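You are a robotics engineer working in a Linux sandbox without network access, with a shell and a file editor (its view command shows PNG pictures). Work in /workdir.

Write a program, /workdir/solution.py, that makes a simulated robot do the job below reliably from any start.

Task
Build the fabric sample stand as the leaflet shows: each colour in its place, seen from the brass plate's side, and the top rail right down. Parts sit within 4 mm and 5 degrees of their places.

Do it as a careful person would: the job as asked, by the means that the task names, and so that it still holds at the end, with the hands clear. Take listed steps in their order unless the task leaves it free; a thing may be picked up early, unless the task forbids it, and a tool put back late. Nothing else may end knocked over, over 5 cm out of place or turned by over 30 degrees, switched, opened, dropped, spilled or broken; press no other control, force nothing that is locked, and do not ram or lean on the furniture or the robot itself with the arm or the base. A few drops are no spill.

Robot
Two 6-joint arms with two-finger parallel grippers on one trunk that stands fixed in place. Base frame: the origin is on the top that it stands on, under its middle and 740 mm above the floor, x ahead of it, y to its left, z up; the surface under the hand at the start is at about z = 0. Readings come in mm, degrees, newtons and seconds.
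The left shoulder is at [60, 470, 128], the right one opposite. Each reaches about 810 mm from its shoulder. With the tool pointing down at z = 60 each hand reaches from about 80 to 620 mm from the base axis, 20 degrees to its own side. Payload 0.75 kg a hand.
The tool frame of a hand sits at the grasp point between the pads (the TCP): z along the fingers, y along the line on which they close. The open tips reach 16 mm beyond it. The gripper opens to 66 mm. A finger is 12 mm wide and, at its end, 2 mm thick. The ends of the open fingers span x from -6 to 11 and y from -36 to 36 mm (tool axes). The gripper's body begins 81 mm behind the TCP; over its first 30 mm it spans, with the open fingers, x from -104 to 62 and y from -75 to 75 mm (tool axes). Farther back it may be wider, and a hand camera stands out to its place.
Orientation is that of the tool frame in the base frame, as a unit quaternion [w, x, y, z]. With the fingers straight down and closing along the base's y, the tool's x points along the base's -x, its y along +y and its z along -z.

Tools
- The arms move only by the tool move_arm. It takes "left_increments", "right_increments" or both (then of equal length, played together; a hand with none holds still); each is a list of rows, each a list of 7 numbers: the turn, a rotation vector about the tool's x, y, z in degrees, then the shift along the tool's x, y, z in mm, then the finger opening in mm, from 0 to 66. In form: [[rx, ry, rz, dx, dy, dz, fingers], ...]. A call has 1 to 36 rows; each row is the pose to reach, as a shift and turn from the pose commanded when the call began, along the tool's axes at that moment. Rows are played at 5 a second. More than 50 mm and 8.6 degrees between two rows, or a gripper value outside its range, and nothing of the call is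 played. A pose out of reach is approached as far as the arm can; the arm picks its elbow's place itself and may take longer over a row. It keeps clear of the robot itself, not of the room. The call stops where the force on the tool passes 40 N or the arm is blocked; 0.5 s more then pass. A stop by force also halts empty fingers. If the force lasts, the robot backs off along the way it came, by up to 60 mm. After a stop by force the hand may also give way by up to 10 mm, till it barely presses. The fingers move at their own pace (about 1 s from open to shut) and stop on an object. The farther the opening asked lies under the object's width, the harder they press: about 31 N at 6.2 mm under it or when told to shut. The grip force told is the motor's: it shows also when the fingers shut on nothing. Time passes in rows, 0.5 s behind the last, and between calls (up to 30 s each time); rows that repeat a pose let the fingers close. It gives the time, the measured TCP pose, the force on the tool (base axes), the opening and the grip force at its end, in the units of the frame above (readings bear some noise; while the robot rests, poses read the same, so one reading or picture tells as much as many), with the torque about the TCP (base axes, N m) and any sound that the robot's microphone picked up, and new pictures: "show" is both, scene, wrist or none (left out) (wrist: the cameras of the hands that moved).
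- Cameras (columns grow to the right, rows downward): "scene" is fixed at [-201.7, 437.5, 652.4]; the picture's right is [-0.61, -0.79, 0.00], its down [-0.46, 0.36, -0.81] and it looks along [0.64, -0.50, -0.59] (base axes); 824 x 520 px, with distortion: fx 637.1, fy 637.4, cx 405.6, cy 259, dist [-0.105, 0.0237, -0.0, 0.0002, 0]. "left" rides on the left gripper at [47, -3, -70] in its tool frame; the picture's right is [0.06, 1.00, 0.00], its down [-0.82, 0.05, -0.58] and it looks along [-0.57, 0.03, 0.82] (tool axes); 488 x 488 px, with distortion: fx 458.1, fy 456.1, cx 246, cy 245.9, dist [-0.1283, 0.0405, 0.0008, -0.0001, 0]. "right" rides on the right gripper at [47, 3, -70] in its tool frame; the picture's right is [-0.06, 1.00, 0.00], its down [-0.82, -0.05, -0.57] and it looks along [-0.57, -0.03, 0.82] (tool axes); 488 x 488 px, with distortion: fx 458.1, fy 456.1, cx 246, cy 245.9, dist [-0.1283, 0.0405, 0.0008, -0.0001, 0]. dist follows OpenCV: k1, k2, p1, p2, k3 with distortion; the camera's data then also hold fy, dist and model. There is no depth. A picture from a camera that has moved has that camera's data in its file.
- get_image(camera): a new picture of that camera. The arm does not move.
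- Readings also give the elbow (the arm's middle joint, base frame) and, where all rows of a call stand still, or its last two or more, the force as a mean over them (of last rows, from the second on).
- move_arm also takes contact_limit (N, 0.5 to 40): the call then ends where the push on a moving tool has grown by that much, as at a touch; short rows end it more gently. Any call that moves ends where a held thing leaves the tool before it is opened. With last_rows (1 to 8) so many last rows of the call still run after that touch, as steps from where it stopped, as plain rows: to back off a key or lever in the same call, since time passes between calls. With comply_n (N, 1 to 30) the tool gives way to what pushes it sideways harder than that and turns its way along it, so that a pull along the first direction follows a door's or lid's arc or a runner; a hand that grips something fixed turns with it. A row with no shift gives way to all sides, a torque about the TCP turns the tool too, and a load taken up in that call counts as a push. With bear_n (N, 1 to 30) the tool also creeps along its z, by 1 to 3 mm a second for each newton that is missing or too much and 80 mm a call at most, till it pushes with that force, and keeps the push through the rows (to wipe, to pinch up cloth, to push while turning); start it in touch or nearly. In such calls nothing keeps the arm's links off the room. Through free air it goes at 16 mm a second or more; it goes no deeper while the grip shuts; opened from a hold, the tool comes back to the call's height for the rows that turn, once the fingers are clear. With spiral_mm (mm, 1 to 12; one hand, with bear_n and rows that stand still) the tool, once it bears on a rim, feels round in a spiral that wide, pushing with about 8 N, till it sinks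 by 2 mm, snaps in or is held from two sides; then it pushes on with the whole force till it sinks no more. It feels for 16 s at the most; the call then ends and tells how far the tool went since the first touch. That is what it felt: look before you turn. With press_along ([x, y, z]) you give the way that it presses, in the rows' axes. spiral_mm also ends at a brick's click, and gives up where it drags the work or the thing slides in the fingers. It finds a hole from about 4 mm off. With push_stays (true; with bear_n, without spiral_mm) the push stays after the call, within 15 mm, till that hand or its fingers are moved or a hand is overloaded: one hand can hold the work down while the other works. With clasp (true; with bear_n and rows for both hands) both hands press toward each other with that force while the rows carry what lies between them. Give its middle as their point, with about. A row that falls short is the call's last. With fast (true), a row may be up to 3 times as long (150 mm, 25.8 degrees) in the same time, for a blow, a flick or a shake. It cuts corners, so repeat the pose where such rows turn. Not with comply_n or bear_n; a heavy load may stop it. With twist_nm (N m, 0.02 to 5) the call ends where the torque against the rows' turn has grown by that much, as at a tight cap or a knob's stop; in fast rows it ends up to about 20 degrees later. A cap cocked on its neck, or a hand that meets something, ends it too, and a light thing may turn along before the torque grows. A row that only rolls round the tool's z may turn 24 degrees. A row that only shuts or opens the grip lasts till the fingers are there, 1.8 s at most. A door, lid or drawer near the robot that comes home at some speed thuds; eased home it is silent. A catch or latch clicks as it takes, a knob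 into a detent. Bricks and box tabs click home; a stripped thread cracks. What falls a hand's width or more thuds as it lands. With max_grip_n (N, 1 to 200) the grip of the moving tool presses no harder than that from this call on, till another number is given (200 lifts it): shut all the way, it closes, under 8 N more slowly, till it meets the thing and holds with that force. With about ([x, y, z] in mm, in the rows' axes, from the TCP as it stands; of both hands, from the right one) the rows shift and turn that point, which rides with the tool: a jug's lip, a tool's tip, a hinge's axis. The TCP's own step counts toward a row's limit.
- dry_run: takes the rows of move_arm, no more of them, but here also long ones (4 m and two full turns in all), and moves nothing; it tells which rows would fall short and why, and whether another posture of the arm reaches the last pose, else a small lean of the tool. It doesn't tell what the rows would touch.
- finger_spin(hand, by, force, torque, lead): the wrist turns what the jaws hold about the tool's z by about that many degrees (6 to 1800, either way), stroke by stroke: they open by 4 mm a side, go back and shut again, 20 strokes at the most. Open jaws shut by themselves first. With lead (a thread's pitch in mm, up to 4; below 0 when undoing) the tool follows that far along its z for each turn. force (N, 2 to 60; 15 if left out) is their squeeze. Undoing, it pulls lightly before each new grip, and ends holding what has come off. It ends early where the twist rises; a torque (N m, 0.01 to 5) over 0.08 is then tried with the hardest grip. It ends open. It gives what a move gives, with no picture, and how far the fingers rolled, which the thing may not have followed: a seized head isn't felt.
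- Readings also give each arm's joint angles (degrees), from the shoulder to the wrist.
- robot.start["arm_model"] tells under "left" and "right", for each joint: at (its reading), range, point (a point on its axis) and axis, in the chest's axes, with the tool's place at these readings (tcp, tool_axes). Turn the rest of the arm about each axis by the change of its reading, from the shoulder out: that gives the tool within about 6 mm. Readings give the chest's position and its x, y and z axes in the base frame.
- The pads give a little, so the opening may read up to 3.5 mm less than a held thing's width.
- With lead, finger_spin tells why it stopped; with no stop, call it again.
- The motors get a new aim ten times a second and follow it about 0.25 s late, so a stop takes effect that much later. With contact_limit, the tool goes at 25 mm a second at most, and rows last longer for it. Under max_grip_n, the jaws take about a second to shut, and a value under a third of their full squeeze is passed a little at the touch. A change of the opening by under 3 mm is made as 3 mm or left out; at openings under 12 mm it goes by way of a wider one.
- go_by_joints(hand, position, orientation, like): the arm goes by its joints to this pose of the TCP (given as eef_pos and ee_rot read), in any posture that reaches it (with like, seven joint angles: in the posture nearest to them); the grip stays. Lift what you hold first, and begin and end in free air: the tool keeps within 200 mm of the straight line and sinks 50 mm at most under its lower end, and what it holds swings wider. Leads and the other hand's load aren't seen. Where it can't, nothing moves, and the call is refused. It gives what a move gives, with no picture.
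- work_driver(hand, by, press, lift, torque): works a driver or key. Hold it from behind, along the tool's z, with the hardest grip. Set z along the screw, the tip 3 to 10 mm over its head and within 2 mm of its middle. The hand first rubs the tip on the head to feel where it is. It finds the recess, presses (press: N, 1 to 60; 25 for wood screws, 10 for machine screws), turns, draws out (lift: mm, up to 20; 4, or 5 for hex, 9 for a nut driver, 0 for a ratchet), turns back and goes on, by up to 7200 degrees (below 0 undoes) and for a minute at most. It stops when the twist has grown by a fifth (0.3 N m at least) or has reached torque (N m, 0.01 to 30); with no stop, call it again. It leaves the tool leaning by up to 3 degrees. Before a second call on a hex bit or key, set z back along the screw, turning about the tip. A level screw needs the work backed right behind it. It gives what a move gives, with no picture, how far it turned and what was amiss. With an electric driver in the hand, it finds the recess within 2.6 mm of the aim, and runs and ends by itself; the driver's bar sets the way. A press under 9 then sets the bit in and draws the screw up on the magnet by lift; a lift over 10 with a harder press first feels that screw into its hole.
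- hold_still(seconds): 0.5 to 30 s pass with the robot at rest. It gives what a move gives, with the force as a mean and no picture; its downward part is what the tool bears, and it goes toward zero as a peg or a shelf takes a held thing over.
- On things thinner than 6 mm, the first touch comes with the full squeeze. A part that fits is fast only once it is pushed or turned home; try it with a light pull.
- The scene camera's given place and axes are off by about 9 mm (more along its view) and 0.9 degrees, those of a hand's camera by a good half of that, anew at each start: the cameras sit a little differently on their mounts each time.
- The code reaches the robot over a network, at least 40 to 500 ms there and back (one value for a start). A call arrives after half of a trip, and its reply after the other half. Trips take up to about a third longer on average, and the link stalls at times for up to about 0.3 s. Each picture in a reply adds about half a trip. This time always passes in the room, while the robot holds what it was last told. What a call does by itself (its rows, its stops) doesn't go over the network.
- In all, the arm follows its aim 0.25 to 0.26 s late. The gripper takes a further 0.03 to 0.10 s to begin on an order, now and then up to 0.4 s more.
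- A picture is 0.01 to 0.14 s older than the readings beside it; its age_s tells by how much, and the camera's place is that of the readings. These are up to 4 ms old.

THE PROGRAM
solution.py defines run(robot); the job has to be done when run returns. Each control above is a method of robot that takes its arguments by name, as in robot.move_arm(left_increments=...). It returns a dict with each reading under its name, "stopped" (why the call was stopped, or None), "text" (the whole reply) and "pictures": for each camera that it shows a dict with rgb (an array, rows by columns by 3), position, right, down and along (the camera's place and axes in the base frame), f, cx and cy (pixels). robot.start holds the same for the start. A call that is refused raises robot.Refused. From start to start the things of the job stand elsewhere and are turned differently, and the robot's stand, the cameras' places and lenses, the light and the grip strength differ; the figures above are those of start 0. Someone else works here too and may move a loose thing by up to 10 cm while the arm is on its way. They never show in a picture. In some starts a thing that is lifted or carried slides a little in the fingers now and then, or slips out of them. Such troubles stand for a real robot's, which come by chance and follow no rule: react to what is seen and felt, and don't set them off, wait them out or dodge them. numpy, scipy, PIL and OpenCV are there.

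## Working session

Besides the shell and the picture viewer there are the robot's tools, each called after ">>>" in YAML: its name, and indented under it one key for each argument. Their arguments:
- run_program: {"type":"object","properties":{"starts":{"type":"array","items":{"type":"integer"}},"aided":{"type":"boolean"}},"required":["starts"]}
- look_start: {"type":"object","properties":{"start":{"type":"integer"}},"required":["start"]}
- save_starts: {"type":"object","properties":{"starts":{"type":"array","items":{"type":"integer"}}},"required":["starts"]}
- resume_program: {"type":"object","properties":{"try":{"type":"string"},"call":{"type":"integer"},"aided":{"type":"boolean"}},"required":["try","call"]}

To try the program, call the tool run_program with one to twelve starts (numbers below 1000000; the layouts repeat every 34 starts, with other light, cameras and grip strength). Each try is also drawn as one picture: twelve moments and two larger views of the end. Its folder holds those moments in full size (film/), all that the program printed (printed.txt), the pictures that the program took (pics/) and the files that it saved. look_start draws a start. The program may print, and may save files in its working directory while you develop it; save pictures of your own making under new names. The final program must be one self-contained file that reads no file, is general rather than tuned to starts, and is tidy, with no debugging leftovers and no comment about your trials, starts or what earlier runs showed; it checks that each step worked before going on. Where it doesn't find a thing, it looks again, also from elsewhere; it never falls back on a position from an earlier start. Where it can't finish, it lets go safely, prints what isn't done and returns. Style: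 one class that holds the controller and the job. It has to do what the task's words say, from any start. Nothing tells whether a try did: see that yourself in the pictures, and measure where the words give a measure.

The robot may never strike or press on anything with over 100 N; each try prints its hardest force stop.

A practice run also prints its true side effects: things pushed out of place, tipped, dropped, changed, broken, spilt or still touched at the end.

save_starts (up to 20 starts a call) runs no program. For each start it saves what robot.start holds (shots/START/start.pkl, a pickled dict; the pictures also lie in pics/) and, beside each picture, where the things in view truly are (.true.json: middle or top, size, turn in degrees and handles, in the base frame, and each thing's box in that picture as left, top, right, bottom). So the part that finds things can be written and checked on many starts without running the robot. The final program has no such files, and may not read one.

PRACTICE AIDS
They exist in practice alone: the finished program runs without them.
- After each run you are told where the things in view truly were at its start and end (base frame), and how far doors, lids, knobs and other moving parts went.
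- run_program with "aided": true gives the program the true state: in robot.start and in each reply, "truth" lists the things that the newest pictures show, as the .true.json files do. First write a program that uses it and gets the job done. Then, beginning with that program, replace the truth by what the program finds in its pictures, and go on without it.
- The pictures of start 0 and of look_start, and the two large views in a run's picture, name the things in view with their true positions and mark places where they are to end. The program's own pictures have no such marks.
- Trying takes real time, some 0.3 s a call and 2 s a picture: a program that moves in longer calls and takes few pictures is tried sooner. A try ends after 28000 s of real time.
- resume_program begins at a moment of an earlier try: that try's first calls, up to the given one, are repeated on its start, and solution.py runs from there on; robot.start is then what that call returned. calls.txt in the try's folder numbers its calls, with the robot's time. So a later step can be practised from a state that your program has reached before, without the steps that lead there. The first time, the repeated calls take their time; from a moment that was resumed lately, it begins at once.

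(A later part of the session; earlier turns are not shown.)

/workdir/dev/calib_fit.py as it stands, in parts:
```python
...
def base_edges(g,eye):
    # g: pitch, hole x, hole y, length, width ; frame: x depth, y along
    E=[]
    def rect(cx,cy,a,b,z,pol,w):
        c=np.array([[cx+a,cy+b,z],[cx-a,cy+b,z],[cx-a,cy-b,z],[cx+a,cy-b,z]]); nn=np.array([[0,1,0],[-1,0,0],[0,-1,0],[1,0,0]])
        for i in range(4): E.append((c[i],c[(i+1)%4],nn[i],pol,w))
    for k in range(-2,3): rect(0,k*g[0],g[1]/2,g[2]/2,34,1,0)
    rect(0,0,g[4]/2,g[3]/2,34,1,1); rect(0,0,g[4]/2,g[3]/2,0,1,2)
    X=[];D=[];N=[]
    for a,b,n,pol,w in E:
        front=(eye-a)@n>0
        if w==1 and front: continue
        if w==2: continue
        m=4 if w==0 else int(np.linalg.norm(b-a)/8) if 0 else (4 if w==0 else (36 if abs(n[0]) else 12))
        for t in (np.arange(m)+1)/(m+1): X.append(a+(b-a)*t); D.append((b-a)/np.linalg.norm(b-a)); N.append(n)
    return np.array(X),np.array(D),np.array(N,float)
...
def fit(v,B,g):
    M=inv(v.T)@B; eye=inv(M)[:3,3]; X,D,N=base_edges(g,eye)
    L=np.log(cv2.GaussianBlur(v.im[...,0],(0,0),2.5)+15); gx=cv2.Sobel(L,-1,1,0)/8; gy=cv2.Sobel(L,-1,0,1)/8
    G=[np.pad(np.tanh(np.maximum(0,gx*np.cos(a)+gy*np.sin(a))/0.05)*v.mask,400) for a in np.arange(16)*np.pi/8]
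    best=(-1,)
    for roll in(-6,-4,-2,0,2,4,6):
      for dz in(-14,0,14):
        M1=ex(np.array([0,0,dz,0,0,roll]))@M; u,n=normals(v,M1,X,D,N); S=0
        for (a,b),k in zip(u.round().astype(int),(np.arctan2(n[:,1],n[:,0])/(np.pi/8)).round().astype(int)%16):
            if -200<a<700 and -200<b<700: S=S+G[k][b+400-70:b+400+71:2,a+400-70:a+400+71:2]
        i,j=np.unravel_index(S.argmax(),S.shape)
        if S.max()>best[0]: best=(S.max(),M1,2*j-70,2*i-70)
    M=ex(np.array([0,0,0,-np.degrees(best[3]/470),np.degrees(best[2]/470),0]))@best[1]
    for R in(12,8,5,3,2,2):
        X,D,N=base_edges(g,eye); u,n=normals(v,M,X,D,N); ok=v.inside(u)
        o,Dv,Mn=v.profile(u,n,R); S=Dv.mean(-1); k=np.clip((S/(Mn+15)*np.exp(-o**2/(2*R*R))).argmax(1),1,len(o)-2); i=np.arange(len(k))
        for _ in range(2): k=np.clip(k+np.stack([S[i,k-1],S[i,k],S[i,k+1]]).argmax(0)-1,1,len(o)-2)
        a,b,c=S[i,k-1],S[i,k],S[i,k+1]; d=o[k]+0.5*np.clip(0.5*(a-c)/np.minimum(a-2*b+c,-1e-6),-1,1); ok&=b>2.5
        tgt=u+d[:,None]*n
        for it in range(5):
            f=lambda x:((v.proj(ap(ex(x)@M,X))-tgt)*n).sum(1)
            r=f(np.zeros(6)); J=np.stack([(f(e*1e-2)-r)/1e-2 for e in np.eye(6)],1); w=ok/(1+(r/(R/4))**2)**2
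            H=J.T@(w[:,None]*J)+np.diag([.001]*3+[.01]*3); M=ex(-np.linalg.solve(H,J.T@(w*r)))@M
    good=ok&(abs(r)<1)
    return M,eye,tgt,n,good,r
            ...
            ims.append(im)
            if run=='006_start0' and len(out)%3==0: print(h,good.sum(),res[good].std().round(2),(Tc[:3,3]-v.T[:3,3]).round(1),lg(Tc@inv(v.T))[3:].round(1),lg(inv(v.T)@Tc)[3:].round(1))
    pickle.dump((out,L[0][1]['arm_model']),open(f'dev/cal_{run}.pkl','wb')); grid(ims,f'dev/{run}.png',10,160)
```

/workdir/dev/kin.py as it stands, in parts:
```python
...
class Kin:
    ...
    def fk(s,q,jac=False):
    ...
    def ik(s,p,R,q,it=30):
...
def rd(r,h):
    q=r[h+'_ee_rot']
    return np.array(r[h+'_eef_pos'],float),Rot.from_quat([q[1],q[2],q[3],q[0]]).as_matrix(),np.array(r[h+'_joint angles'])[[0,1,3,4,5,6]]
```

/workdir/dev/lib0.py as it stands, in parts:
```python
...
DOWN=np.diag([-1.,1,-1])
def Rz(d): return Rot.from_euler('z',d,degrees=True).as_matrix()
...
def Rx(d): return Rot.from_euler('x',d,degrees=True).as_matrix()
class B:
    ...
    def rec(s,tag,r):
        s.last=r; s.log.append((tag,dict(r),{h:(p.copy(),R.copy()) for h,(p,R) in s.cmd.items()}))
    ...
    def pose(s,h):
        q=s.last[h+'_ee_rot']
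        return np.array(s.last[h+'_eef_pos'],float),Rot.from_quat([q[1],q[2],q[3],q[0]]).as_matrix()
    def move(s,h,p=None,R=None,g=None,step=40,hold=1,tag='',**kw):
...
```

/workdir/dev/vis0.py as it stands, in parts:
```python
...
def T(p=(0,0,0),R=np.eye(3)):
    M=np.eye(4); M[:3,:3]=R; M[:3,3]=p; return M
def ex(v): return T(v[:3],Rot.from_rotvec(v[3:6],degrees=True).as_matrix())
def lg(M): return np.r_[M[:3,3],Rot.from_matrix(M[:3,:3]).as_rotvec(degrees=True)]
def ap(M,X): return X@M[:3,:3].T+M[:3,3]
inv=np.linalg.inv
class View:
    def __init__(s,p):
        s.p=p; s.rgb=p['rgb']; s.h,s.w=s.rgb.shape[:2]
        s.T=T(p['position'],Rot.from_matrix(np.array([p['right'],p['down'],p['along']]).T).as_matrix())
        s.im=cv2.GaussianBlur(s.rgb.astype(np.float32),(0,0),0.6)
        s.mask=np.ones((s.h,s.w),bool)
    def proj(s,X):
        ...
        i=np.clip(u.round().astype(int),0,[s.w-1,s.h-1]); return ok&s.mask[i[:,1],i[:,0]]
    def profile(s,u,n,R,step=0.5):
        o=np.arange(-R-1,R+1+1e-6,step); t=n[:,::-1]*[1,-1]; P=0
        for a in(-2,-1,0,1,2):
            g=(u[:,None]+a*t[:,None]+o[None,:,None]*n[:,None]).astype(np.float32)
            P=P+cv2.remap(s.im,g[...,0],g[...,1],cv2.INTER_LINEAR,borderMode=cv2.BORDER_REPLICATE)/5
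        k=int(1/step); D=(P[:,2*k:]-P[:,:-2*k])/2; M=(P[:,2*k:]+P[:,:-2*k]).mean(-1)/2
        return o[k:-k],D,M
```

View /workdir/dev/006_start3.png

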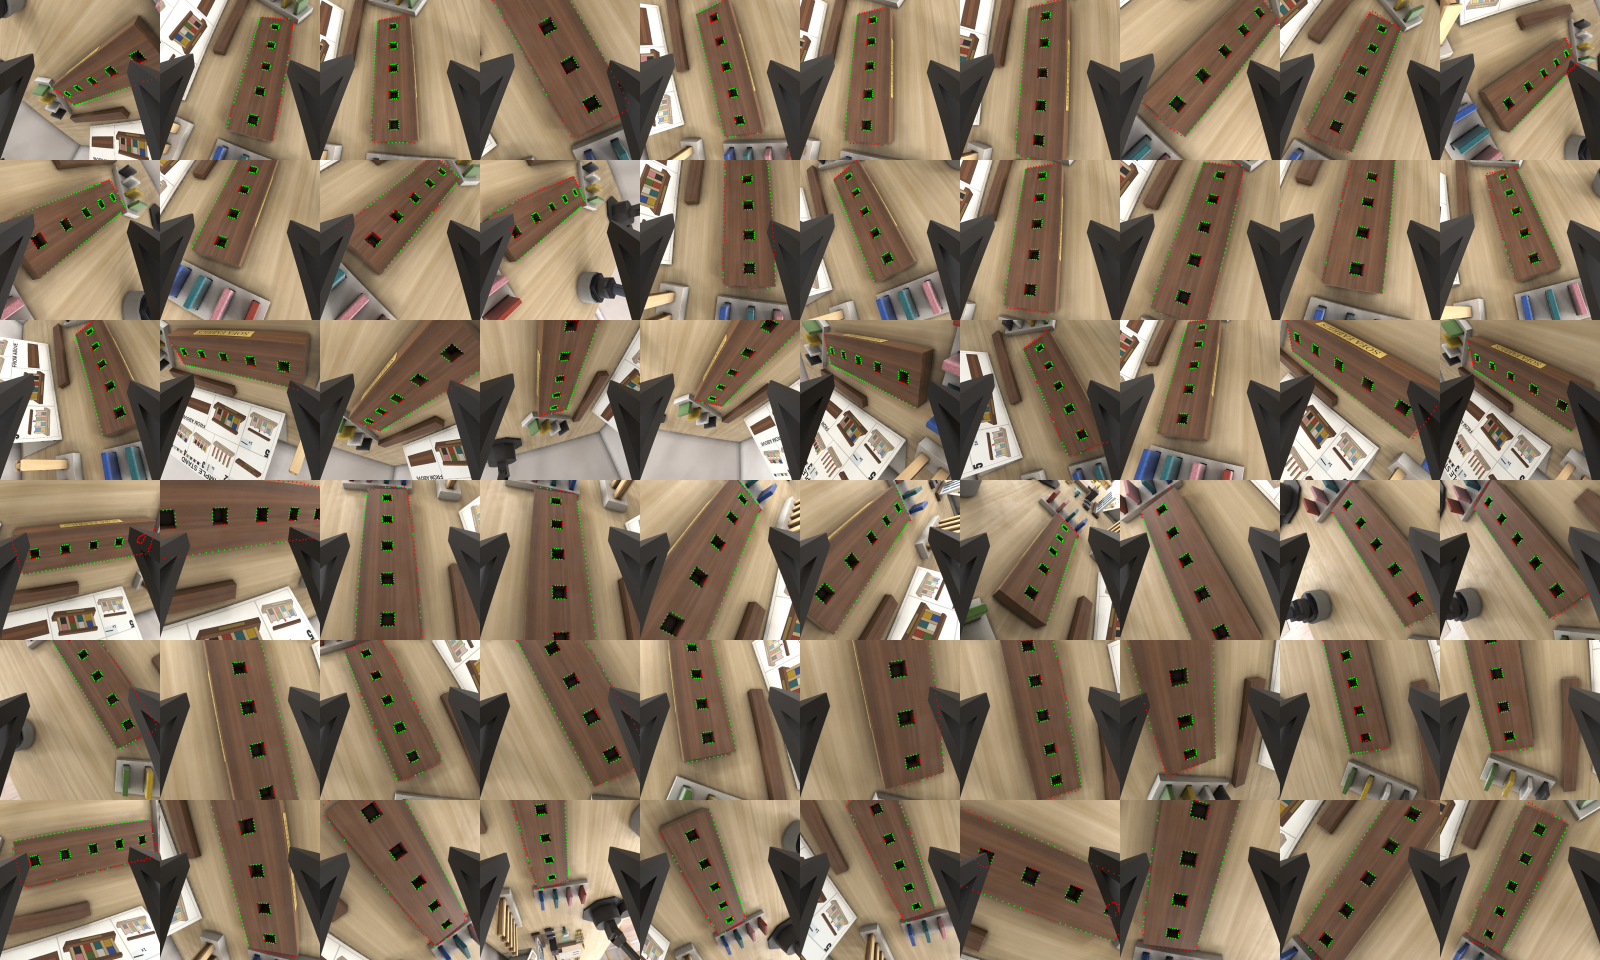

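```bash
cd /workdir; cat > dev/calib_ba.py <<'E'
import sys; sys.path.insert(0,'dev')
from vis0 import *; from calib_fit import base_edges; from kin import *
import pickle
from scipy.optimize import least_squares
np.set_printoptions(suppress=True,linewidth=200)
class V:
    proj=View.proj
    def __init__(s,p): s.p=p
for run in('006_start0','006_start3'):
    out,am=pickle.load(open(f'dev/cal_{run}.pkl','rb'))
    g0=np.array([66.5,21.5,20.5,340,100.,0]); g=g0.copy()
    Ms=[inv(o['Tc'])@o['B'] for o in out]
    def res(o,M,g):
        X,D,N=base_edges(g,o['eye']); X[:80,0]+=g[5]
        return ((V(o['p']).proj(ap(M,X))-o['tgt'])*o['n']).sum(1)
    for it in range(12):
        Hs=np.zeros((6,6)); bs=np.zeros(6); st=[]; rr=[]
        for o,M in zip(out,Ms):
            r=res(o,M,g); J=np.stack([(res(o,ex(e*1e-2)@M,g)-r)/1e-2 for e in np.eye(6)],1); G=np.stack([(res(o,M,g+e*1e-2)-r)/1e-2 for e in np.eye(6)],1)
            w=o['good']/(1+(r/0.5)**2); H=inv(J.T@(w[:,None]*J)+1e-4*np.eye(6)); A=J.T@(w[:,None]*G); b=J.T@(w*r)
            Hs+=G.T@(w[:,None]*G)-A.T@H@A; bs+=G.T@(w*r)-A.T@H@b; st.append((H,A,b)); rr+=list(r[o['good']])
        Hs[3,3]+=1e6; Hs[4,4]+=1e6*0
        dg=-np.linalg.solve(Hs,bs); g+=dg; Ms=[ex(-H@(b+A@dg))@M for (H,A,b),M in zip(st,Ms)]
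    print(run,g.round(2),np.std(rr))
E
python3 dev/calib_ba.py; python3 - <<'E'
import pickle,cv2,numpy as np
L=pickle.load(open('/workdir/runs/006_start0/log.pkl','rb'))
a=L[16][1]['pictures']['left']['rgb'][100:250,100:250,::-1]; b=L[48][1]['pictures']['right']['rgb'][150:300,140:290,::-1]
cv2.imwrite('/workdir/dev/a.png',cv2.resize((255*(np.hstack([a,b])/255.)**0.6).astype(np.uint8),None,fx=4,fy=4,interpolation=cv2.INTER_CUBIC))
E
```

```text
Traceback (most recent call last):
  File "/workdir/dev/calib_ba.py", line 19, in <module>
    r=res(o,M,g); J=np.stack([(res(o,ex(e*1e-2)@M,g)-r)/1e-2 for e in np.eye(6)],1); G=np.stack([(res(o,M,g+e*1e-2)-r)/1e-2 for e in np.eye(6)],1)
                                                                                                  ~~~^^^^^^^^^^^^^^
  File "/workdir/dev/calib_ba.py", line 15, in res
    return ((V(o['p']).proj(ap(M,X))-o['tgt'])*o['n']).sum(1)
             ~~~~~~~~~~~~~~~~~~~~~~~^~~~~~~~~
ValueError: operands could not be broadcast together with shapes (164,2) (128,2) 
```

View /workdir/dev/a.png

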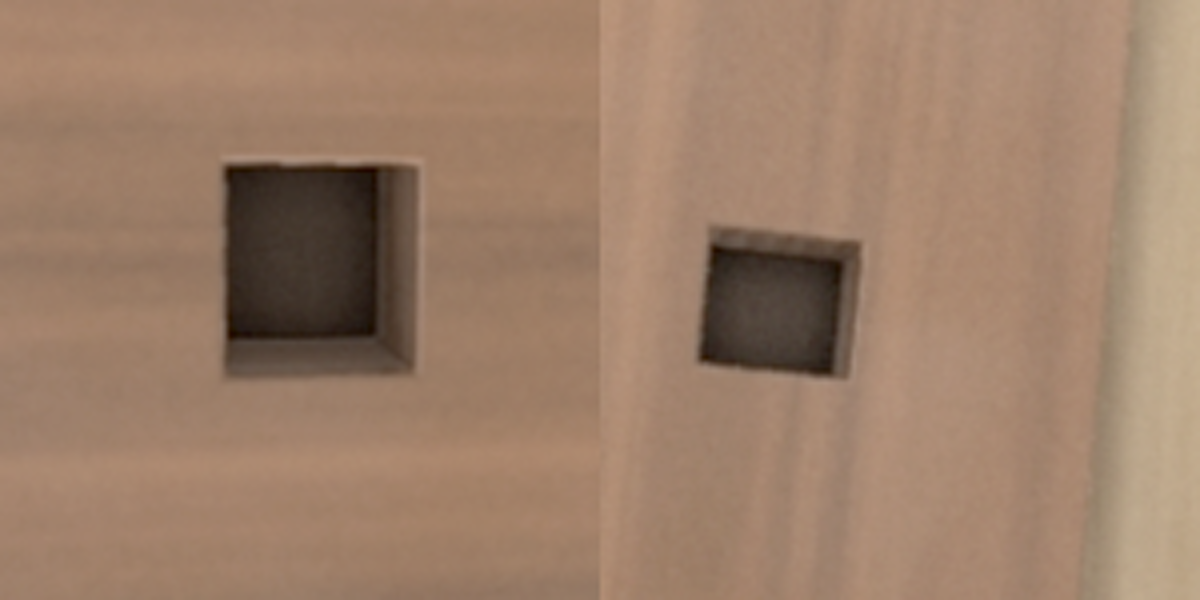

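```bash
cd /workdir; python3 - <<'E'
s=open('dev/vis0.py').read()
s=s.replace("""        s.mask=np""","""        l=np.log(s.im+20); s.f=np.stack([l.mean(-1),3*(l[...,0]-l[...,1]),2*(l[...,1]-l[...,2])],-1)
        s.mask=np""")
s=s[:s.index('    def profile')]+'''    def profile(s,u,n,R,step=0.5):
        o=np.arange(-R-3,R+3+1e-6,step); t=n[:,::-1]*[1,-1]; P=0
        for a in(-3,-1.5,0,1.5,3):
            g=(u[:,None]+a*t[:,None]+o[None,:,None]*n[:,None]).astype(np.float32)
            P=P+cv2.remap(s.f,g[...,0],g[...,1],cv2.INTER_LINEAR,borderMode=cv2.BORDER_REPLICATE)/5
        D=(P[:,8:-4]-P[:,4:-8])-(P[:,12:]-P[:,:-12])/3
        return o[6:-6],D
'''
open('dev/vis0.py','w').write(s)
s=open('dev/calib_fit.py').read()
s=s.replace("o,Dv,Mn=v.profile(u,n,R); S=Dv.mean(-1); k=np.clip((S/(Mn+15)*np","o,Dv=v.profile(u,n,R); S=np.where((np.arange(len(u))<80)[:,None],Dv[...,0],-Dv[...,1]); k=np.clip((S*np").replace("ok&=b>2.5","ok&=b>0.025").replace("good=ok&(abs(r)<1)","good=ok&(abs(r)<1.5)")
s=s.replace("if w==1 and front: continue\n        if w==2: continue","if w==1 and front: continue\n        if w==2 and not front: continue").replace("front=(eye-a)@n>0","front=(eye-a)@n>0 if w==0 else eye@n>(50 if abs(n[0]) else 170)").replace("66.5,21.5,20.5","66.5,22.8,20.8").replace("if run=='006_start0' and len(out)%3==0","if 0")
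open('dev/calib_fit.py','w').write(s)
E
python3 dev/calib_fit.py; python3 dev/calib_ba.py
```

```text
006_start0 [ 67.58  22.29  20.33 340.    99.39  -0.16] 0.4183176049079799
006_start3 [ 67.39  22.6   20.5  340.    99.6   -0.17] 0.4094823868328061
```

```bash
cd /workdir; cat > dev/calib_ba.py <<'E'
import sys; sys.path.insert(0,'dev')
from vis0 import *; from calib_fit import base_edges; from kin import *
import pickle
from scipy.optimize import least_squares
np.set_printoptions(suppress=True,linewidth=200)
class V:
    proj=View.proj
    def __init__(s,p): s.p=p
def grav(K,q):
    p,R,J,A,P=K.fk(q,True)
    ms=[(0.8,(P[1]+P[2])/2+0.2*(P[2]-P[1]),1),(0.35,P[2]+0.35*(P[4]-P[2]),2),(0.4,P[2]+0.8*(P[4]-P[2]),3),(0.15,P[4]+0.3*(p-P[4]),4),(0.7,P[4]+0.45*(p-P[4])-R[:,0]*15,5)]
    return np.array([sum(A[j]@np.cross(c-P[j],[0,0,-9.81e-3*m]) for m,c,k in ms if k>=j) for j in range(6)])
def load(run,h):
    out,am=pickle.load(open(f'dev/cal_{run}.pkl','rb')); K=Kin(am[h]); O=[o for o in out if o['h']==h]
    p,R,q=rd(O[0]['r'],h); 
    mount=np.mean([lg(inv(T(*rd(o['r'],h)[:2]))@o['T0']) for o in O],0)
    for o in O:
        Tt=o['T0']@inv(ex(mount)); q=rd(o['r'],h)[2]; o['q']=K.ik(Tt[:3,3],Tt[:3,:3],q)[0]; o['tau']=grav(K,o['q']); o['qc']=K.ik(*o['c'],q)[0]
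    return K,O,ex(mount)
g0=np.array([68,22.8,20.8,340,100.,0])
def res(o,M,g):
    X,D,N=base_edges(g,o['eye']); X[:80,0]+=g[5]
    return (((V(o['p']).proj(ap(M,X))-o['tgt'])*o['n']).sum(1))[o['good']]
if __name__=='__main__':
  for run in('006_start0','006_start3'):
    for h in('left','right'):
        K,O,mount=load(run,h)
        for o in O:
            M=inv(o['Tc'])@o['B']; s=least_squares(lambda x:res(o,ex(x)@M,g0),np.zeros(6),loss='cauchy',f_scale=0.4); o['M']=ex(s.x)@M; o['L']=np.linalg.cholesky(s.jac.T@s.jac+1e-6*np.eye(6)).T/np.sqrt(len(s.fun))
        def cam(o,x):
            dq=x[:6]+x[6:12]*o['tau']+x[24:30]*np.tanh(o['tau']/0.05)+x[30:36]*np.tanh((o['q']-o['qc'])/0.3)
            return ex(x[18:24])@T(*K.fk(o['q']+dq))@mount@ex(x[12:18])
        def F(x): return np.array([o['L']@lg(inv(cam(o,x))@o['B']@inv(o['M'])) for o in O])
        for name,sig in(('off+mount',[3]*6+[0]*6+[5]*3+[1]*3+[0]*18),('+flex',[3]*6+[2]*6+[5]*3+[1]*3+[0]*18),('+play',[3]*6+[2]*6+[5]*3+[1]*3+[0]*6+[1]*6+[0]*6),('+fric',[3]*6+[2]*6+[5]*3+[1]*3+[0]*6+[1]*12),('+base',[3]*6+[2]*6+[5]*3+[1]*3+[5]*3+[1]*3+[1]*12)):
            sig=np.array(sig,float); m=sig>0
            def full(y): x=np.zeros(36); x[m]=y*sig[m]; return x
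            s=least_squares(lambda y:np.r_[F(full(y)).ravel(),0.3*y],np.zeros(m.sum()),loss='soft_l1',f_scale=0.7); x=full(s.x); e=np.linalg.norm(F(x),axis=1)
            print(run,h,name,'med px %.2f 80%% %.2f'%(np.median(e),np.percentile(e,80)))
            if name in('+flex','+fric'): print('    ',*[x[i:i+6].round(2) for i in range(0,36,6) if m[i]])
E
python3 dev/calib_ba.py
```

```text
006_start0 left off+mount med px 0.46 80% 0.74
006_start0 left +flex med px 0.51 80% 0.70
     [-0.79 -1.31  0.23  2.55 -0.34  2.52] [-0.    0.07  0.13  0.53  0.09  0.92] [ 5.08  2.02 -4.09 -0.06  0.06 -0.48]
006_start0 left +play med px 0.49 80% 0.67
006_start0 left +fric med px 0.44 80% 0.68
     [-0.77 -0.94  0.3   1.91 -0.25  2.73] [ 0.    0.05  0.06  0.34 -0.15  0.03] [ 5.03  1.96 -4.71 -0.14  0.06 -0.5 ] [ 0.   -0.1   0.03  0.04  0.07 -0.  ] [-0.03  0.01  0.   -0.66 -0.03 -0.28]
006_start0 left +base med px 0.33 80% 0.63
006_start0 right off+mount med px 0.39 80% 0.56
006_start0 right +flex med px 0.36 80% 0.56
     [ 1.15  0.51 -0.44 -2.15  0.14 -2.25] [ 0.   -0.02 -0.03  0.07  0.08 -1.18] [ -0.93   0.38 -12.26   0.13   0.06  -0.21]
006_start0 right +play med px 0.37 80% 0.60
006_start0 right +fric med px 0.35 80% 0.59
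     [ 1.14  0.41 -0.24 -2.14  0.12 -2.27] [-0.   -0.01 -0.06  0.11  0.25 -0.5 ] [ -0.85   0.38 -12.19   0.16   0.04  -0.23] [ 0.    0.04 -0.03 -0.04 -0.03 -0.03] [ 0.02  0.04  0.01 -0.01  0.03 -0.01]
006_start0 right +base med px 0.32 80% 0.47
006_start3 left off+mount med px 0.69 80% 0.90
006_start3 left +flex med px 0.56 80% 0.82
     [ 0.56 -0.44  0.86  0.66 -1.92 -4.42] [ 0.    0.06 -0.18  0.41  0.17 -0.68] [ 1.39 -0.76 -9.78  0.2  -0.72 -0.04]
006_start3 left +play med px 0.56 80% 0.82
006_start3 left +fric med px 0.57 80% 0.73
     [ 0.6  -0.37  0.86  0.76 -1.96 -4.45] [-0.    0.07 -0.2   0.35  0.22 -0.2 ] [  1.27  -0.57 -10.15   0.2   -0.73  -0.03] [ 0.   -0.04  0.09 -0.   -0.01 -0.01] [-0.05  0.01 -0.    0.12 -0.04  0.09]
006_start3 left +base med px 0.35 80% 0.46
006_start3 right off+mount med px 0.49 80% 0.62
006_start3 right +flex med px 0.45 80% 0.64
     [ 0.3  -0.34  0.16  0.15 -1.21  1.34] [ 0.   -0.01  0.    0.2  -0.09  0.23] [ 1.04  2.28 -1.18  0.27  0.22  0.3 ]
006_start3 right +play med px 0.45 80% 0.58
006_start3 right +fric med px 0.41 80% 0.54
     [ 0.3  -0.24  0.01  0.08 -1.22  1.31] [ 0.   -0.01  0.03  0.29 -0.03  0.41] [ 0.96  2.51 -1.47  0.3   0.23  0.3 ] [-0.   -0.03  0.   -0.05 -0.02 -0.02] [ 0.01  0.02  0.02 -0.07 -0.05  0.07]
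006_start3 right +base med px 0.36 80% 0.47
```

```bash
cd /workdir; python3 - <<'E'
import sys; sys.path.insert(0,'dev')
from kin import *; from plot import plot
from calib_ba import grav
import pickle
np.set_printoptions(suppress=True,linewidth=200)
for run in('005_start0','005_start3'):
  L=pickle.load(open(f'runs/{run}/log.pkl','rb'))
  K={h:Kin(L[0][1]['arm_model'][h]) for h in('left','right')}
  for h,sl in(('right',slice(1,94)),('left',slice(96,None))):
    Q=[];C=[];tags=[];TQ=[]
    for tag,r,c in L[sl]:
        p,R,q=rd(r,h); qc,e=K[h].ik(*c[h],q); q2=K[h].ik(p,R,q)[0]; Q.append((q2+q)/2);C.append(qc);tags.append(tag)
        J=K[h].fk(q,True)[2]; TQ.append(J[:3].T@np.array(r[h+'_ft_force'])*180/np.pi/1000+J[3:].T@np.array(r[h+'_ft_torque']))
    Q=np.array(Q);C=np.array(C);TQ=np.array(TQ);E=C-Q; dQ=np.diff(Q,axis=0,prepend=Q[:1]); st=np.array(tags)=='step'
    print(run,h,'creep hold',np.abs(dQ[np.array(tags)=='hold']).mean(0).round(2),'hold2',np.abs(dQ[np.array(tags)=='hold2']).mean(0).round(2))
    for j in range(6):
        s=''
        for lo,hi in((0.12,0.5),(0.5,99),(-0.5,-0.12),(-99,-0.5)):
            m=st&(dQ[:,j]>lo)&(dQ[:,j]<hi); s+=' %6.2f±%.2f(%2d)'%(E[m,j].mean() if m.any() else 0,E[m,j].std() if m.any() else 0,m.sum())
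        k=np.polyfit(E[:,j],TQ[:,j],1)
        print('  j',j,s,' tau/deg %.2f off %.2f res %.2f'%(*k,np.std(np.polyval(k,E[:,j])-TQ[:,j])))
for run in('006_start0','006_start3'):
  L=pickle.load(open(f'runs/{run}/log.pkl','rb'))
  K={h:Kin(L[0][1]['arm_model'][h]) for h in('left','right')}
  for h in K:
    Q=np.array([rd(r,h)[2] for t,r,c in L if t=='cal_'+h]); C=np.array([K[h].ik(*c[h],rd(r,h)[2])[0] for t,r,c in L if t=='cal_'+h]); G=np.array([grav(K[h],q) for q in Q])[1:]
    dQ=np.diff(Q,axis=0); E=(C-Q)[1:]
    print(run,h)
    for j in range(6):
        A=np.c_[np.ones(len(E)),G[:,j],np.sign(dQ[:,j]),np.sign(dQ[:,j])*abs(G[:,j])]; m=abs(dQ[:,j])>2; k=np.linalg.lstsq(A[m],E[m,j],rcond=None)[0]; print('   ',j,k.round(2),np.std((A@k-E[:,j])[m]).round(2),G[:,j].min().round(1),G[:,j].max().round(1))
E
```

```text
005_start0 right creep hold [0.04 0.06 0.11 0.05 0.07 0.06] hold2 [0.04 0.06 0.11 0.02 0.04 0.04]
  j 0    0.20±0.07(11)   0.22±0.12(10)  -0.06±0.07( 6)  -0.10±0.09(16)  tau/deg -1.32 off 0.10 res 0.27
  j 1    1.12±0.08( 3)   1.17±0.17( 7)  -1.06±0.12( 2)  -1.04±0.15( 8)  tau/deg -1.28 off 0.60 res 1.61
  j 2    0.06±0.15( 7)   0.23±0.22( 9)  -0.82±0.12( 5)  -0.86±0.20(12)  tau/deg -6.32 off -2.24 res 2.03
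  j 3   -0.06±0.11( 5)   0.03±0.18(15)  -0.22±0.17(10)  -0.35±0.13(13)  tau/deg -0.23 off -0.03 res 0.16
  j 4    0.35±0.13( 9)   0.32±0.20(10)   0.17±0.10( 9)  -0.13±0.20(13)  tau/deg -0.01 off -0.39 res 1.96
  j 5    0.36±0.24( 5)   0.21±0.22(11)  -0.06±0.08( 8)  -0.14±0.13(11)  tau/deg -0.09 off 0.01 res 0.03
005_start0 left creep hold [0.03 0.06 0.08 0.1  0.09 0.08] hold2 [0.04 0.05 0.15 0.07 0.08 0.08]
  j 0   -0.05±0.09(16)   0.04±0.08(10)  -0.35±0.06( 4)  -0.32±0.06(13)  tau/deg -0.21 off -0.15 res 1.01
  j 1    0.56±0.11( 6)   0.50±0.08( 9)  -1.39±0.07( 3)  -1.35±0.10(10)  tau/deg -1.78 off -0.01 res 1.22
  j 2    0.19±0.09( 3)   0.37±0.14( 9)  -0.41±0.10( 9)  -0.41±0.11( 8)  tau/deg -7.33 off -0.01 res 1.45
  j 3    0.78±0.20(11)   0.90±0.22(13)   0.66±0.29( 4)   0.32±0.26(14)  tau/deg -0.77 off 0.39 res 0.54
  j 4    0.39±0.15(12)   0.33±0.18(15)   0.03±0.17( 3)  -0.16±0.17(12)  tau/deg -2.21 off 0.32 res 1.53
  j 5   -0.54±0.13( 3)   0.05±0.24(12)  -0.39±0.15( 7)  -0.32±0.15(17)  tau/deg 0.03 off -0.01 res 0.07
005_start3 right creep hold [0.04 0.05 0.09 0.05 0.05 0.05] hold2 [0.03 0.05 0.13 0.03 0.05 0.03]
  j 0   -0.05±0.07(12)  -0.09±0.09(10)  -0.26±0.08( 7)  -0.38±0.10(16)  tau/deg -1.36 off -0.26 res 0.27
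  j 1    0.09±0.47( 9)   0.29±0.12( 9)  -1.74±0.00( 1)  -1.74±0.16(10)  tau/deg -1.55 off -0.53 res 1.45
  j 2    0.27±0.18( 6)   0.53±0.22( 9)  -0.40±0.29( 6)  -0.41±0.18(13)  tau/deg -5.87 off 0.21 res 1.92
  j 3    0.74±0.09( 9)   0.86±0.12(13)   0.59±0.09( 7)   0.42±0.13(14)  tau/deg -0.16 off 0.12 res 0.16
  j 4    0.10±0.12( 7)   0.13±0.17(12)  -0.27±0.17(11)  -0.53±0.19( 9)  tau/deg -1.23 off -0.24 res 1.65
  j 5   -0.18±0.12( 8)  -0.19±0.12( 9)  -0.39±0.13( 7)  -0.40±0.15(13)  tau/deg -0.08 off -0.02 res 0.03
005_start3 left creep hold [0.03 0.06 0.07 0.08 0.07 0.07] hold2 [0.02 0.07 0.12 0.06 0.07 0.05]
  j 0   -0.11±0.08(17)  -0.00±0.06(11)  -0.35±0.00( 2)  -0.24±0.10(15)  tau/deg -2.47 off -0.40 res 0.98
  j 1    0.18±0.20( 7)   0.35±0.11( 8)  -1.56±0.23( 5)  -1.65±0.08( 9)  tau/deg -1.58 off -0.30 res 1.12
  j 2    0.21±0.14( 6)   0.32±0.14( 9)  -0.32±0.19(11)  -0.57±0.12( 8)  tau/deg -6.66 off -0.18 res 1.36
  j 3    0.68±0.12(13)   0.85±0.22(12)   0.32±0.07( 2)   0.43±0.26(15)  tau/deg -0.77 off 0.33 res 0.50
  j 4    0.25±0.15(16)   0.26±0.13(11)  -0.09±0.16( 3)  -0.28±0.13(12)  tau/deg -0.68 off 0.01 res 1.57
  j 5   -0.39±0.01( 2)  -0.04±0.20(12)  -0.24±0.17(13)  -0.25±0.24(15)  tau/deg -0.01 off -0.02 res 0.07
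006_start0 left
    0 [-0.26  0.    0.17  0.  ] 0.11 0.0 0.0
    1 [ 0.78 -0.21  0.41  0.08] 0.17 4.0 8.1
    2 [ 2.2  -0.58 -1.27  0.41] 0.2 3.8 4.2
    3 [ 0.81  0.38 -0.06  1.11] 0.33 -0.4 0.4
    4 [-0.25  0.4   0.15  0.25] 0.26 -0.1 0.4
    5 [-0.39  4.86  0.17 -1.84] 0.3 -0.1 0.1
006_start0 right
    0 [ 0.43  0.   -0.03  0.  ] 0.29 0.0 0.0
    1 [ 0.55 -0.08  0.5   0.1 ] 0.19 0.2 6.5
    2 [-0.86  0.11  1.41 -0.24] 0.14 3.3 4.4
    3 [-0.6   0.59  0.09 -0.16] 0.66 -0.6 0.3
    4 [-0.5   1.    0.29 -0.62] 0.26 -0.3 0.6
    5 [ 0.67 -5.88  0.09  2.73] 0.52 -0.1 0.1
006_start3 left
    0 [-0.25  0.    0.14  0.  ] 0.16 0.0 0.0
    1 [-0.04 -0.07  0.53  0.06] 0.12 1.2 6.3
    2 [ 0.73 -0.21  0.73 -0.08] 0.17 3.8 4.2
    3 [ 0.78  0.78 -0.08  0.13] 0.61 -0.5 0.1
    4 [ 0.11 -0.27  0.27 -0.37] 0.2 -0.2 0.5
    5 [-0.18 -7.13  0.22 -5.87] 0.63 -0.1 0.1
006_start3 right
    0 [-0.21  0.    0.14  0.  ] 0.14 0.0 0.0
    1 [ 1.   -0.31  0.93  0.01] 0.27 2.5 9.3
    2 [ 5.19 -1.34 -2.34  0.69] 0.55 3.0 4.2
    3 [ 0.91  0.26  0.14 -0.16] 0.37 -0.5 0.4
    4 [ 0.19 -0.88  0.07  0.03] 0.26 -0.4 0.5
    5 [-0.26 -1.46  0.12  2.73] 0.41 -0.1 0.1
```

```bash
cd /workdir; cat dev/kin.py dev/lib0.py > solution.py; cat >> solution.py <<'E'
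def run(robot):
    b=B(robot); h='right'; K=Kin(robot.start['arm_model'][h]); out=open('out.txt','w')
    import builtins; pr=builtins.print
    global print
    print=lambda *a:None
    def show(tag):
        p,R=b.pose(h); pr(tag,b.last['t'],(p-b.cmd[h][0]).round(1),Rot.from_matrix(R@b.cmd[h][1].T).as_rotvec(degrees=True).round(1),file=out)
    p0=np.array([330,-150,200.])
    b.move(h,p0+[0,0,40],DOWN); b.move(h,p0,DOWN); show('go')
    for i in range(6): b.move(h,p0,hold=0); show('zero')
    for i in range(6): b.move(h,p0+[0,0.01*i,0],hold=0); show('tiny')
    for i in range(10): b.move(h,p0+[0,0.3*i,0],hold=0); show('0.3')
    for i in range(6): b.move(h,p0+[0,0,40],hold=0); b.move(h,p0,hold=1); show('rep')
    for i in range(6): b.move(h,p0+[0,0,40],hold=0); b.move(h,p0,hold=1,step=2); show('repslow')
    for i in range(4): b.move(h,p0+[0,0,40],hold=0); b.move(h,p0,hold=8); show('rephold')
    def gj(p,R,like=None):
        x=Rot.from_matrix(R).as_quat(); t=b.last['t']
        r=robot.go_by_joints(hand=h,position=[float(a) for a in p],orientation=[float(x[3]),*map(float,x[:3])],**({'like':like} if like else {})); b.cmd[h]=(np.array(p,float),R); b.rec('gj',r); show('gj %.1f'%(r['t']-t)); return r
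    for i in range(3):
        gj(p0+[0,0,40],DOWN); r=gj(p0,DOWN)
    pr(r['text'],file=out)
    b.move(h,p0,hold=0); show('zero')
    b.move(h,p0+[0,0,-10],hold=0); show('down')
    gj([300,-400,250],Rz(90)@DOWN); gj([300,-100,250],Rx(45)@Rz(90)@DOWN); r=gj([300,-400,250],Rz(-90)@DOWN)
    pr(r['right_joint angles'],file=out)
    out.close()
E
```

```text
(no output)
```

>>> run_program:
  starts: [0]
  aided: true

```text
start 0: the program ran to its end; ended at 91 s after 67 calls; force stops 0; side effects: none; picture: runs/007_start0/film.png
truly, at the start (base frame, mm): grooved post middle [587.0, 253.0, 81.0], turned -115.0 degrees; grooved post middle [567.0, 210.0, 81.0], turned -115.0 degrees; grooved post middle [547.0, 166.0, 81.0], turned -115.0 degrees; grooved post middle [527.0, 123.0, 81.0], turned -115.0 degrees; grooved post middle [507.0, 79.0, 81.0], turned -115.0 degrees; fabric tile middle [305.0, -394.0, 34.0], turned -111.0 degrees; fabric tile middle [375.0, 188.0, 34.0], turned -105.0 degrees; fabric tile middle [283.0, 213.0, 34.0], turned -105.0 degrees; fabric tile middle [394.0, -428.0, 34.0], turned -111.0 degrees; fabric tile middle [422.0, 176.0, 34.0], turned -105.0 degrees; fabric tile middle [350.0, -411.0, 34.0], turned -111.0 degrees; fabric tile middle [260.0, -378.0, 34.0], turned -111.0 degrees; fabric tile middle [329.0, 201.0, 34.0], turned -105.0 degrees; top rail middle [468.0, -137.0, 10.0], turned 85.0 degrees; sample stand base middle [335.0, -100.0, 17.0], turned -90.0 degrees; tile holder middle [352.0, 195.0, 10.0], turned -105.0 degrees
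truly, at the end (base frame, mm): grooved post middle [587.0, 253.0, 81.0], turned -115.0 degrees; grooved post middle [567.0, 210.0, 81.0], turned -115.0 degrees; grooved post middle [547.0, 166.0, 81.0], turned -115.0 degrees; grooved post middle [527.0, 123.0, 81.0], turned -115.0 degrees; grooved post middle [507.0, 79.0, 81.0], turned -115.0 degrees; fabric tile middle [305.0, -394.0, 34.0], turned -111.0 degrees; fabric tile middle [375.0, 188.0, 34.0], turned -105.0 degrees; fabric tile middle [283.0, 213.0, 34.0], turned -105.0 degrees; fabric tile middle [394.0, -428.0, 34.0], turned -111.0 degrees; fabric tile middle [422.0, 176.0, 34.0], turned -105.0 degrees; fabric tile middle [350.0, -411.0, 34.0], turned -111.0 degrees; fabric tile middle [260.0, -378.0, 34.0], turned -111.0 degrees; fabric tile middle [329.0, 201.0, 34.0], turned -105.0 degrees; top rail middle [468.0, -137.0, 10.0], turned 85.0 degrees; tile holder middle [327.0, -403.0, 10.0], turned -111.0 degrees; tile holder middle [352.0, 195.0, 10.0], turned -105.0 degrees
```

```bash
cd /workdir; cat runs/007_start0/out.txt
```

```text
go 2.4 [ 0.5  0.8 -5.6] [-0.6  0.5 -0.2]
zero 3.1 [ 0.5  0.6 -5.7] [-0.6  0.5 -0.2]
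zero 3.9 [ 0.4  0.5 -5.8] [-0.6  0.5 -0.2]
zero 4.7 [ 0.4  0.4 -5.8] [-0.6  0.5 -0.2]
zero 5.5 [ 0.4  0.3 -5.8] [-0.6  0.6 -0.2]
zero 6.3 [ 0.2  0.3 -5.8] [-0.6  0.6 -0.2]
zero 7.0 [ 0.2  0.2 -5.8] [-0.6  0.6 -0.2]
tiny 7.8 [ 0.2  0.1 -5.7] [-0.6  0.5 -0.2]
tiny 8.6 [ 0.1 -0.  -5.7] [-0.6  0.5 -0.2]
tiny 9.4 [ 0.1 -0.1 -5.6] [-0.6  0.5 -0.2]
tiny 10.2 [ 0.1 -0.1 -5.6] [-0.6  0.5 -0.2]
tiny 11.0 [ 0.1 -0.2 -5.6] [-0.6  0.5 -0.2]
tiny 11.7 [-0.1 -0.1 -5.6] [-0.6  0.5 -0.2]
0.3 12.5 [-0.1  0.  -5.5] [-0.5  0.5 -0.2]
0.3 13.3 [-0.2 -0.4 -5.5] [-0.5  0.5 -0.2]
0.3 14.1 [-0.2 -0.7 -5.4] [-0.5  0.5 -0.3]
0.3 14.9 [-0.2 -1.  -5.3] [-0.5  0.5 -0.3]
0.3 15.7 [-0.1 -1.3 -5.1] [-0.5  0.5 -0.3]
0.3 16.4 [ 0.1 -1.8 -4.9] [-0.5  0.5 -0.2]
0.3 17.2 [ 0.1 -2.  -4.7] [-0.3  0.5 -0.2]
0.3 18.0 [ 0.1 -2.2 -4.5] [-0.3  0.5 -0.2]
0.3 18.8 [-0.1 -2.1 -4.1] [-0.3  0.5 -0.2]
0.3 19.6 [ 0.  -2.3 -3.9] [-0.3  0.5 -0.2]
rep 21.5 [ 0.5  0.8 -1.3] [-0.2  0.2 -0.2]
rep 23.3 [ 0.   0.2 -3.5] [-0.3  0.3 -0.2]
rep 25.0 [ 0.2  0.4 -0.8] [-0.2  0.3 -0.2]
rep 26.9 [-0.1  0.5 -2.3] [-0.2  0.2 -0.2]
rep 28.6 [ 0.   0.5 -1.4] [-0.1  0.2 -0.2]
rep 30.4 [-0.1  0.6 -1.7] [-0.1  0.2 -0.1]
repslow 36.0 [ 0.2  0.6 -0.3] [ 0.   0.1 -0.2]
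repslow 41.5 [0.2 1.  0.9] [ 0.1  0.  -0.2]
repslow 47.1 [0.3 0.9 1.3] [ 0.1  0.  -0.2]
repslow 52.7 [0.  0.4 1.1] [ 0.1  0.  -0.2]
repslow 58.2 [0.2 0.4 2.2] [ 0.2  0.  -0.2]
repslow 63.8 [-0.1  0.2  1.2] [ 0.1  0.  -0.2]
rephold 66.9 [0.1 0.4 1.3] [ 0.1  0.  -0.2]
rephold 70.1 [-0.1  0.3  1.7] [ 0.2  0.  -0.2]
rephold 73.3 [-0.1  0.   2. ] [ 0.1  0.  -0.2]
rephold 76.5 [-0.1 -0.2  1.9] [ 0.1  0.  -0.2]
gj 0.9 77.4 [-1.4 -1.7 -6.4] [-0.6  0.6 -0.2]
gj 0.9 78.3 [ 0.3  0.2 -1.5] [-0.5  0.5 -0.2]
gj 1.0 79.3 [-0.8 -1.2 -7.3] [-0.7  0.7 -0.2]
gj 0.9 80.2 [-0.1  0.2 -1.9] [-0.3  0.5 -0.2]
gj 1.0 81.2 [-0.7 -1.3 -7.3] [-0.7  0.7 -0.2]
gj 0.9 82.1 [ 0.2  0.4 -1.7] [-0.5  0.5 -0.2]
t: 82.1
left_eef_pos: [407.2, 302.9, 223.1]
left_ee_rot: [-0.008, 0.0, 1.0, 0.002]
left_ft_force: [0.0, 0.1, 0.0]
left_ft_torque: [0.0, 0.01, 0.02]
left_opening: 66.0
left_grip_force: 0.1
left_joint angles: [25.6, 5.6, 0.0, 84.1, 0.3, 91.3, 25.6]
left_elbow: [140.1, 432.0, 421.1]
right_eef_pos: [330.2, -149.6, 198.3]
right_ee_rot: [-0.004, 0.002, 1.0, -0.004]
right_ft_force: [2.9, 5.4, 6.9]
right_ft_torque: [-0.26, 0.19, -0.03]
right_opening: 66.0
right_grip_force: 0.0
right_joint angles: [49.8, 12.2, 0.0, 79.8, 0.1, 88.7, 49.9]
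right_elbow: [139.0, -377.1, 409.0]
chest position: [0.1, 0.1, 128.0]
chest axes: [[1.0, 0.0, 0.0], [0.0, 1.0, 0.0], [0.0, 0.0, 1.0]]
zero 82.9 [ 0.4  0.6 -2.5] [-0.5  0.5 -0.2]
down 83.7 [ 0.3  0.7 -0.7] [-0.3  0.5 -0.2]
gj 2.3 86.0 [ 4.   2.1 -5.6] [-0.3  1.  -0.3]
gj 1.6 87.6 [-1.4 -4.7 -7.5] [-1.5  0.4  0.3]
gj 2.9 90.5 [ 3.7  2.2 -5.7] [-0.1  1.1  0.6]
[16.4, -19.0, 0.0, 106.5, 0.2, 93.6, 105.7]
```

```bash
cd /workdir; cat dev/kin.py dev/lib0.py > solution.py; cat >> solution.py <<'E'
def run(robot):
    b=B(robot); h='right'; K=Kin(robot.start['arm_model'][h]); out=open('out.txt','w')
    np.set_printoptions(suppress=True,linewidth=200)
    import builtins; pr=builtins.print
    global print
    print=lambda *a:None
    def show(tag):
        p,R,q=rd(b.last,h); q2=K.ik(p,R,q)[0]; qc=K.ik(*b.cmd[h],q)[0]
        pr(tag,b.last['t'],(p-b.cmd[h][0]).round(1),(qc-q2).round(2),b.last[h+'_ft_force'],file=out)
    p0=np.array([330,-150,200.])
    b.move(h,p0+[-60,-60,-40],DOWN); b.move(h,p0,DOWN); show('go')
    for i in range(3): b.rec('',robot.hold_still(seconds=8)); show('still')
    for i in range(6): b.move(h,p0,hold=30); show('zero30')
    b.move(h,p0+[-60,-60,40],DOWN); b.move(h,p0,DOWN); show('go')
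    for i in range(12): b.move(h,p0,hold=2); show('zero2')
    for i in range(4): b.move(h,p0,hold=30); show('zero30')
    out.close()
E
```

```text
(no output)
```

>>> run_program:
  starts: [0]
  aided: true

```text
start 0: the program ran to its end; ended at 114 s after 29 calls; force stops 0; side effects: none; picture: runs/008_start0/film.png
truly, at the start (base frame, mm): grooved post middle [587.0, 253.0, 81.0], turned -115.0 degrees; grooved post middle [567.0, 210.0, 81.0], turned -115.0 degrees; grooved post middle [547.0, 166.0, 81.0], turned -115.0 degrees; grooved post middle [527.0, 123.0, 81.0], turned -115.0 degrees; grooved post middle [507.0, 79.0, 81.0], turned -115.0 degrees; fabric tile middle [305.0, -394.0, 34.0], turned -111.0 degrees; fabric tile middle [375.0, 188.0, 34.0], turned -105.0 degrees; fabric tile middle [283.0, 213.0, 34.0], turned -105.0 degrees; fabric tile middle [394.0, -428.0, 34.0], turned -111.0 degrees; fabric tile middle [422.0, 176.0, 34.0], turned -105.0 degrees; fabric tile middle [350.0, -411.0, 34.0], turned -111.0 degrees; fabric tile middle [260.0, -378.0, 34.0], turned -111.0 degrees; fabric tile middle [329.0, 201.0, 34.0], turned -105.0 degrees; top rail middle [468.0, -137.0, 10.0], turned 85.0 degrees; sample stand base middle [335.0, -100.0, 17.0], turned -90.0 degrees; tile holder middle [352.0, 195.0, 10.0], turned -105.0 degrees
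truly, at the end (base frame, mm): grooved post middle [587.0, 253.0, 81.0], turned -115.0 degrees; grooved post middle [567.0, 210.0, 81.0], turned -115.0 degrees; grooved post middle [547.0, 166.0, 81.0], turned -115.0 degrees; grooved post middle [527.0, 123.0, 81.0], turned -115.0 degrees; grooved post middle [507.0, 79.0, 81.0], turned -115.0 degrees; fabric tile middle [305.0, -394.0, 34.0], turned -111.0 degrees; fabric tile middle [375.0, 188.0, 34.0], turned -105.0 degrees; fabric tile middle [283.0, 213.0, 34.0], turned -105.0 degrees; fabric tile middle [394.0, -428.0, 34.0], turned -111.0 degrees; fabric tile middle [422.0, 176.0, 34.0], turned -105.0 degrees; fabric tile middle [350.0, -411.0, 34.0], turned -111.0 degrees; fabric tile middle [260.0, -378.0, 34.0], turned -111.0 degrees; fabric tile middle [329.0, 201.0, 34.0], turned -105.0 degrees; top rail middle [468.0, -137.0, 10.0], turned 85.0 degrees; sample stand base middle [335.0, -100.0, 17.0], turned -90.0 degrees; tile holder middle [352.0, 195.0, 10.0], turned -105.0 degrees
```

```bash
cd /workdir; cat runs/008_start0/out.txt
```

```text
go 3.2 [-2.2 -1.7  3.7] [-0.1   0.9  -0.55  0.04  0.13  0.13] [-12.3, -12.9, -7.2]
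still 11.7 [-1.1 -0.8  4.5] [-0.03  0.69 -0.1  -0.03 -0.02  0.09] [-6.5, -7.8, -3.6]
still 20.3 [-0.6 -0.6  4.5] [-0.03  0.53  0.12  0.04 -0.16  0.08] [-4.3, -4.1, -2.3]
still 28.9 [-0.4 -0.3  3.7] [ 0.    0.52 -0.02 -0.03  0.07  0.12] [-0.1, -0.2, 1.8]
zero30 35.6 [-0.3 -0.3  3.2] [ 0.01  0.5  -0.09 -0.03  0.16  0.13] [-0.5, -0.8, 1.2]
zero30 42.4 [-0.3 -0.4  2.9] [-0.02  0.46 -0.08  0.04  0.11  0.1 ] [-0.3, -2.2, 0.1]
zero30 49.2 [-0.2 -0.3  2.7] [-0.01  0.43 -0.08  0.04  0.14  0.1 ] [-0.7, -1.2, 0.3]
zero30 56.0 [-0.2 -0.3  2.5] [ 0.03  0.37 -0.04 -0.05  0.08  0.14] [0.0, 0.1, 0.7]
zero30 62.8 [-0.2 -0.2  2.4] [ 0.02  0.36 -0.04 -0.05  0.09  0.14] [-0.6, -0.7, -0.3]
zero30 69.6 [-0.2 -0.2  2.3] [ 0.02  0.36 -0.06 -0.05  0.11  0.14] [-1.2, -0.5, 0.4]
go 72.3 [-3.1 -3.1  4.6] [ 0.01  1.14 -0.7  -0.13 -0.1   0.13] [-13.2, -12.5, -5.9]
zero2 73.5 [-2.6 -2.6  4.8] [ 0.02  1.11 -0.62 -0.12  0.01  0.13] [-9.2, -11.0, -4.3]
zero2 74.7 [-2.6 -2.4  4.8] [-0.04  1.13 -0.65 -0.03  0.09  0.07] [-8.7, -8.9, -3.3]
zero2 75.9 [-2.4 -2.3  4.9] [-0.03  1.09 -0.58 -0.03  0.06  0.08] [-7.6, -9.0, -2.8]
zero2 77.1 [-2.2 -2.1  5. ] [-0.03  1.03 -0.48 -0.03  0.02  0.09] [-7.8, -8.2, -5.1]
zero2 78.3 [-2.  -1.9  5.2] [-0.03  0.98 -0.37 -0.03 -0.04  0.09] [-8.3, -9.0, -3.5]
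zero2 79.5 [-1.8 -1.8  5.3] [-0.02  1.05 -0.45 -0.02  0.13  0.1 ] [-7.2, -8.1, -3.0]
zero2 80.7 [-1.7 -1.7  5.3] [-0.02  1.02 -0.41 -0.02  0.12  0.1 ] [-7.3, -8.0, -1.8]
zero2 81.8 [-1.6 -1.6  5.4] [-0.02  0.99 -0.35 -0.02  0.09  0.1 ] [-6.9, -6.1, -2.4]
zero2 83.0 [-1.4 -1.5  5.3] [-0.    0.95 -0.31 -0.02  0.09  0.11] [-5.9, -6.7, -1.6]
zero2 84.2 [-1.3 -1.4  5.3] [-0.    0.92 -0.27 -0.02  0.08  0.11] [-5.2, -6.4, -1.0]
zero2 85.4 [-1.2 -1.4  5.3] [ 0.01  0.91 -0.26 -0.02  0.08  0.12] [-4.5, -5.6, -1.8]
zero2 86.6 [-1.1 -1.3  5.2] [ 0.01  0.88 -0.24 -0.02  0.09  0.01] [-4.6, -4.8, -0.6]
zero30 93.4 [-0.8 -1.1  5. ] [ 0.02  0.81 -0.18 -0.02  0.1   0.02] [-2.7, -4.1, -0.4]
zero30 100.2 [-0.5 -0.9  4.6] [ 0.04  0.74 -0.15 -0.02  0.15  0.04] [-3.4, -3.2, -0.7]
zero30 106.9 [-0.6 -0.9  4.3] [ 0.03  0.75 -0.23 -0.02  0.21  0.03] [-2.4, -2.0, -0.3]
zero30 113.7 [-0.5 -0.9  3.9] [ 0.08  0.69 -0.21 -0.11  0.18  0.08] [-2.1, -2.5, -0.2]
```

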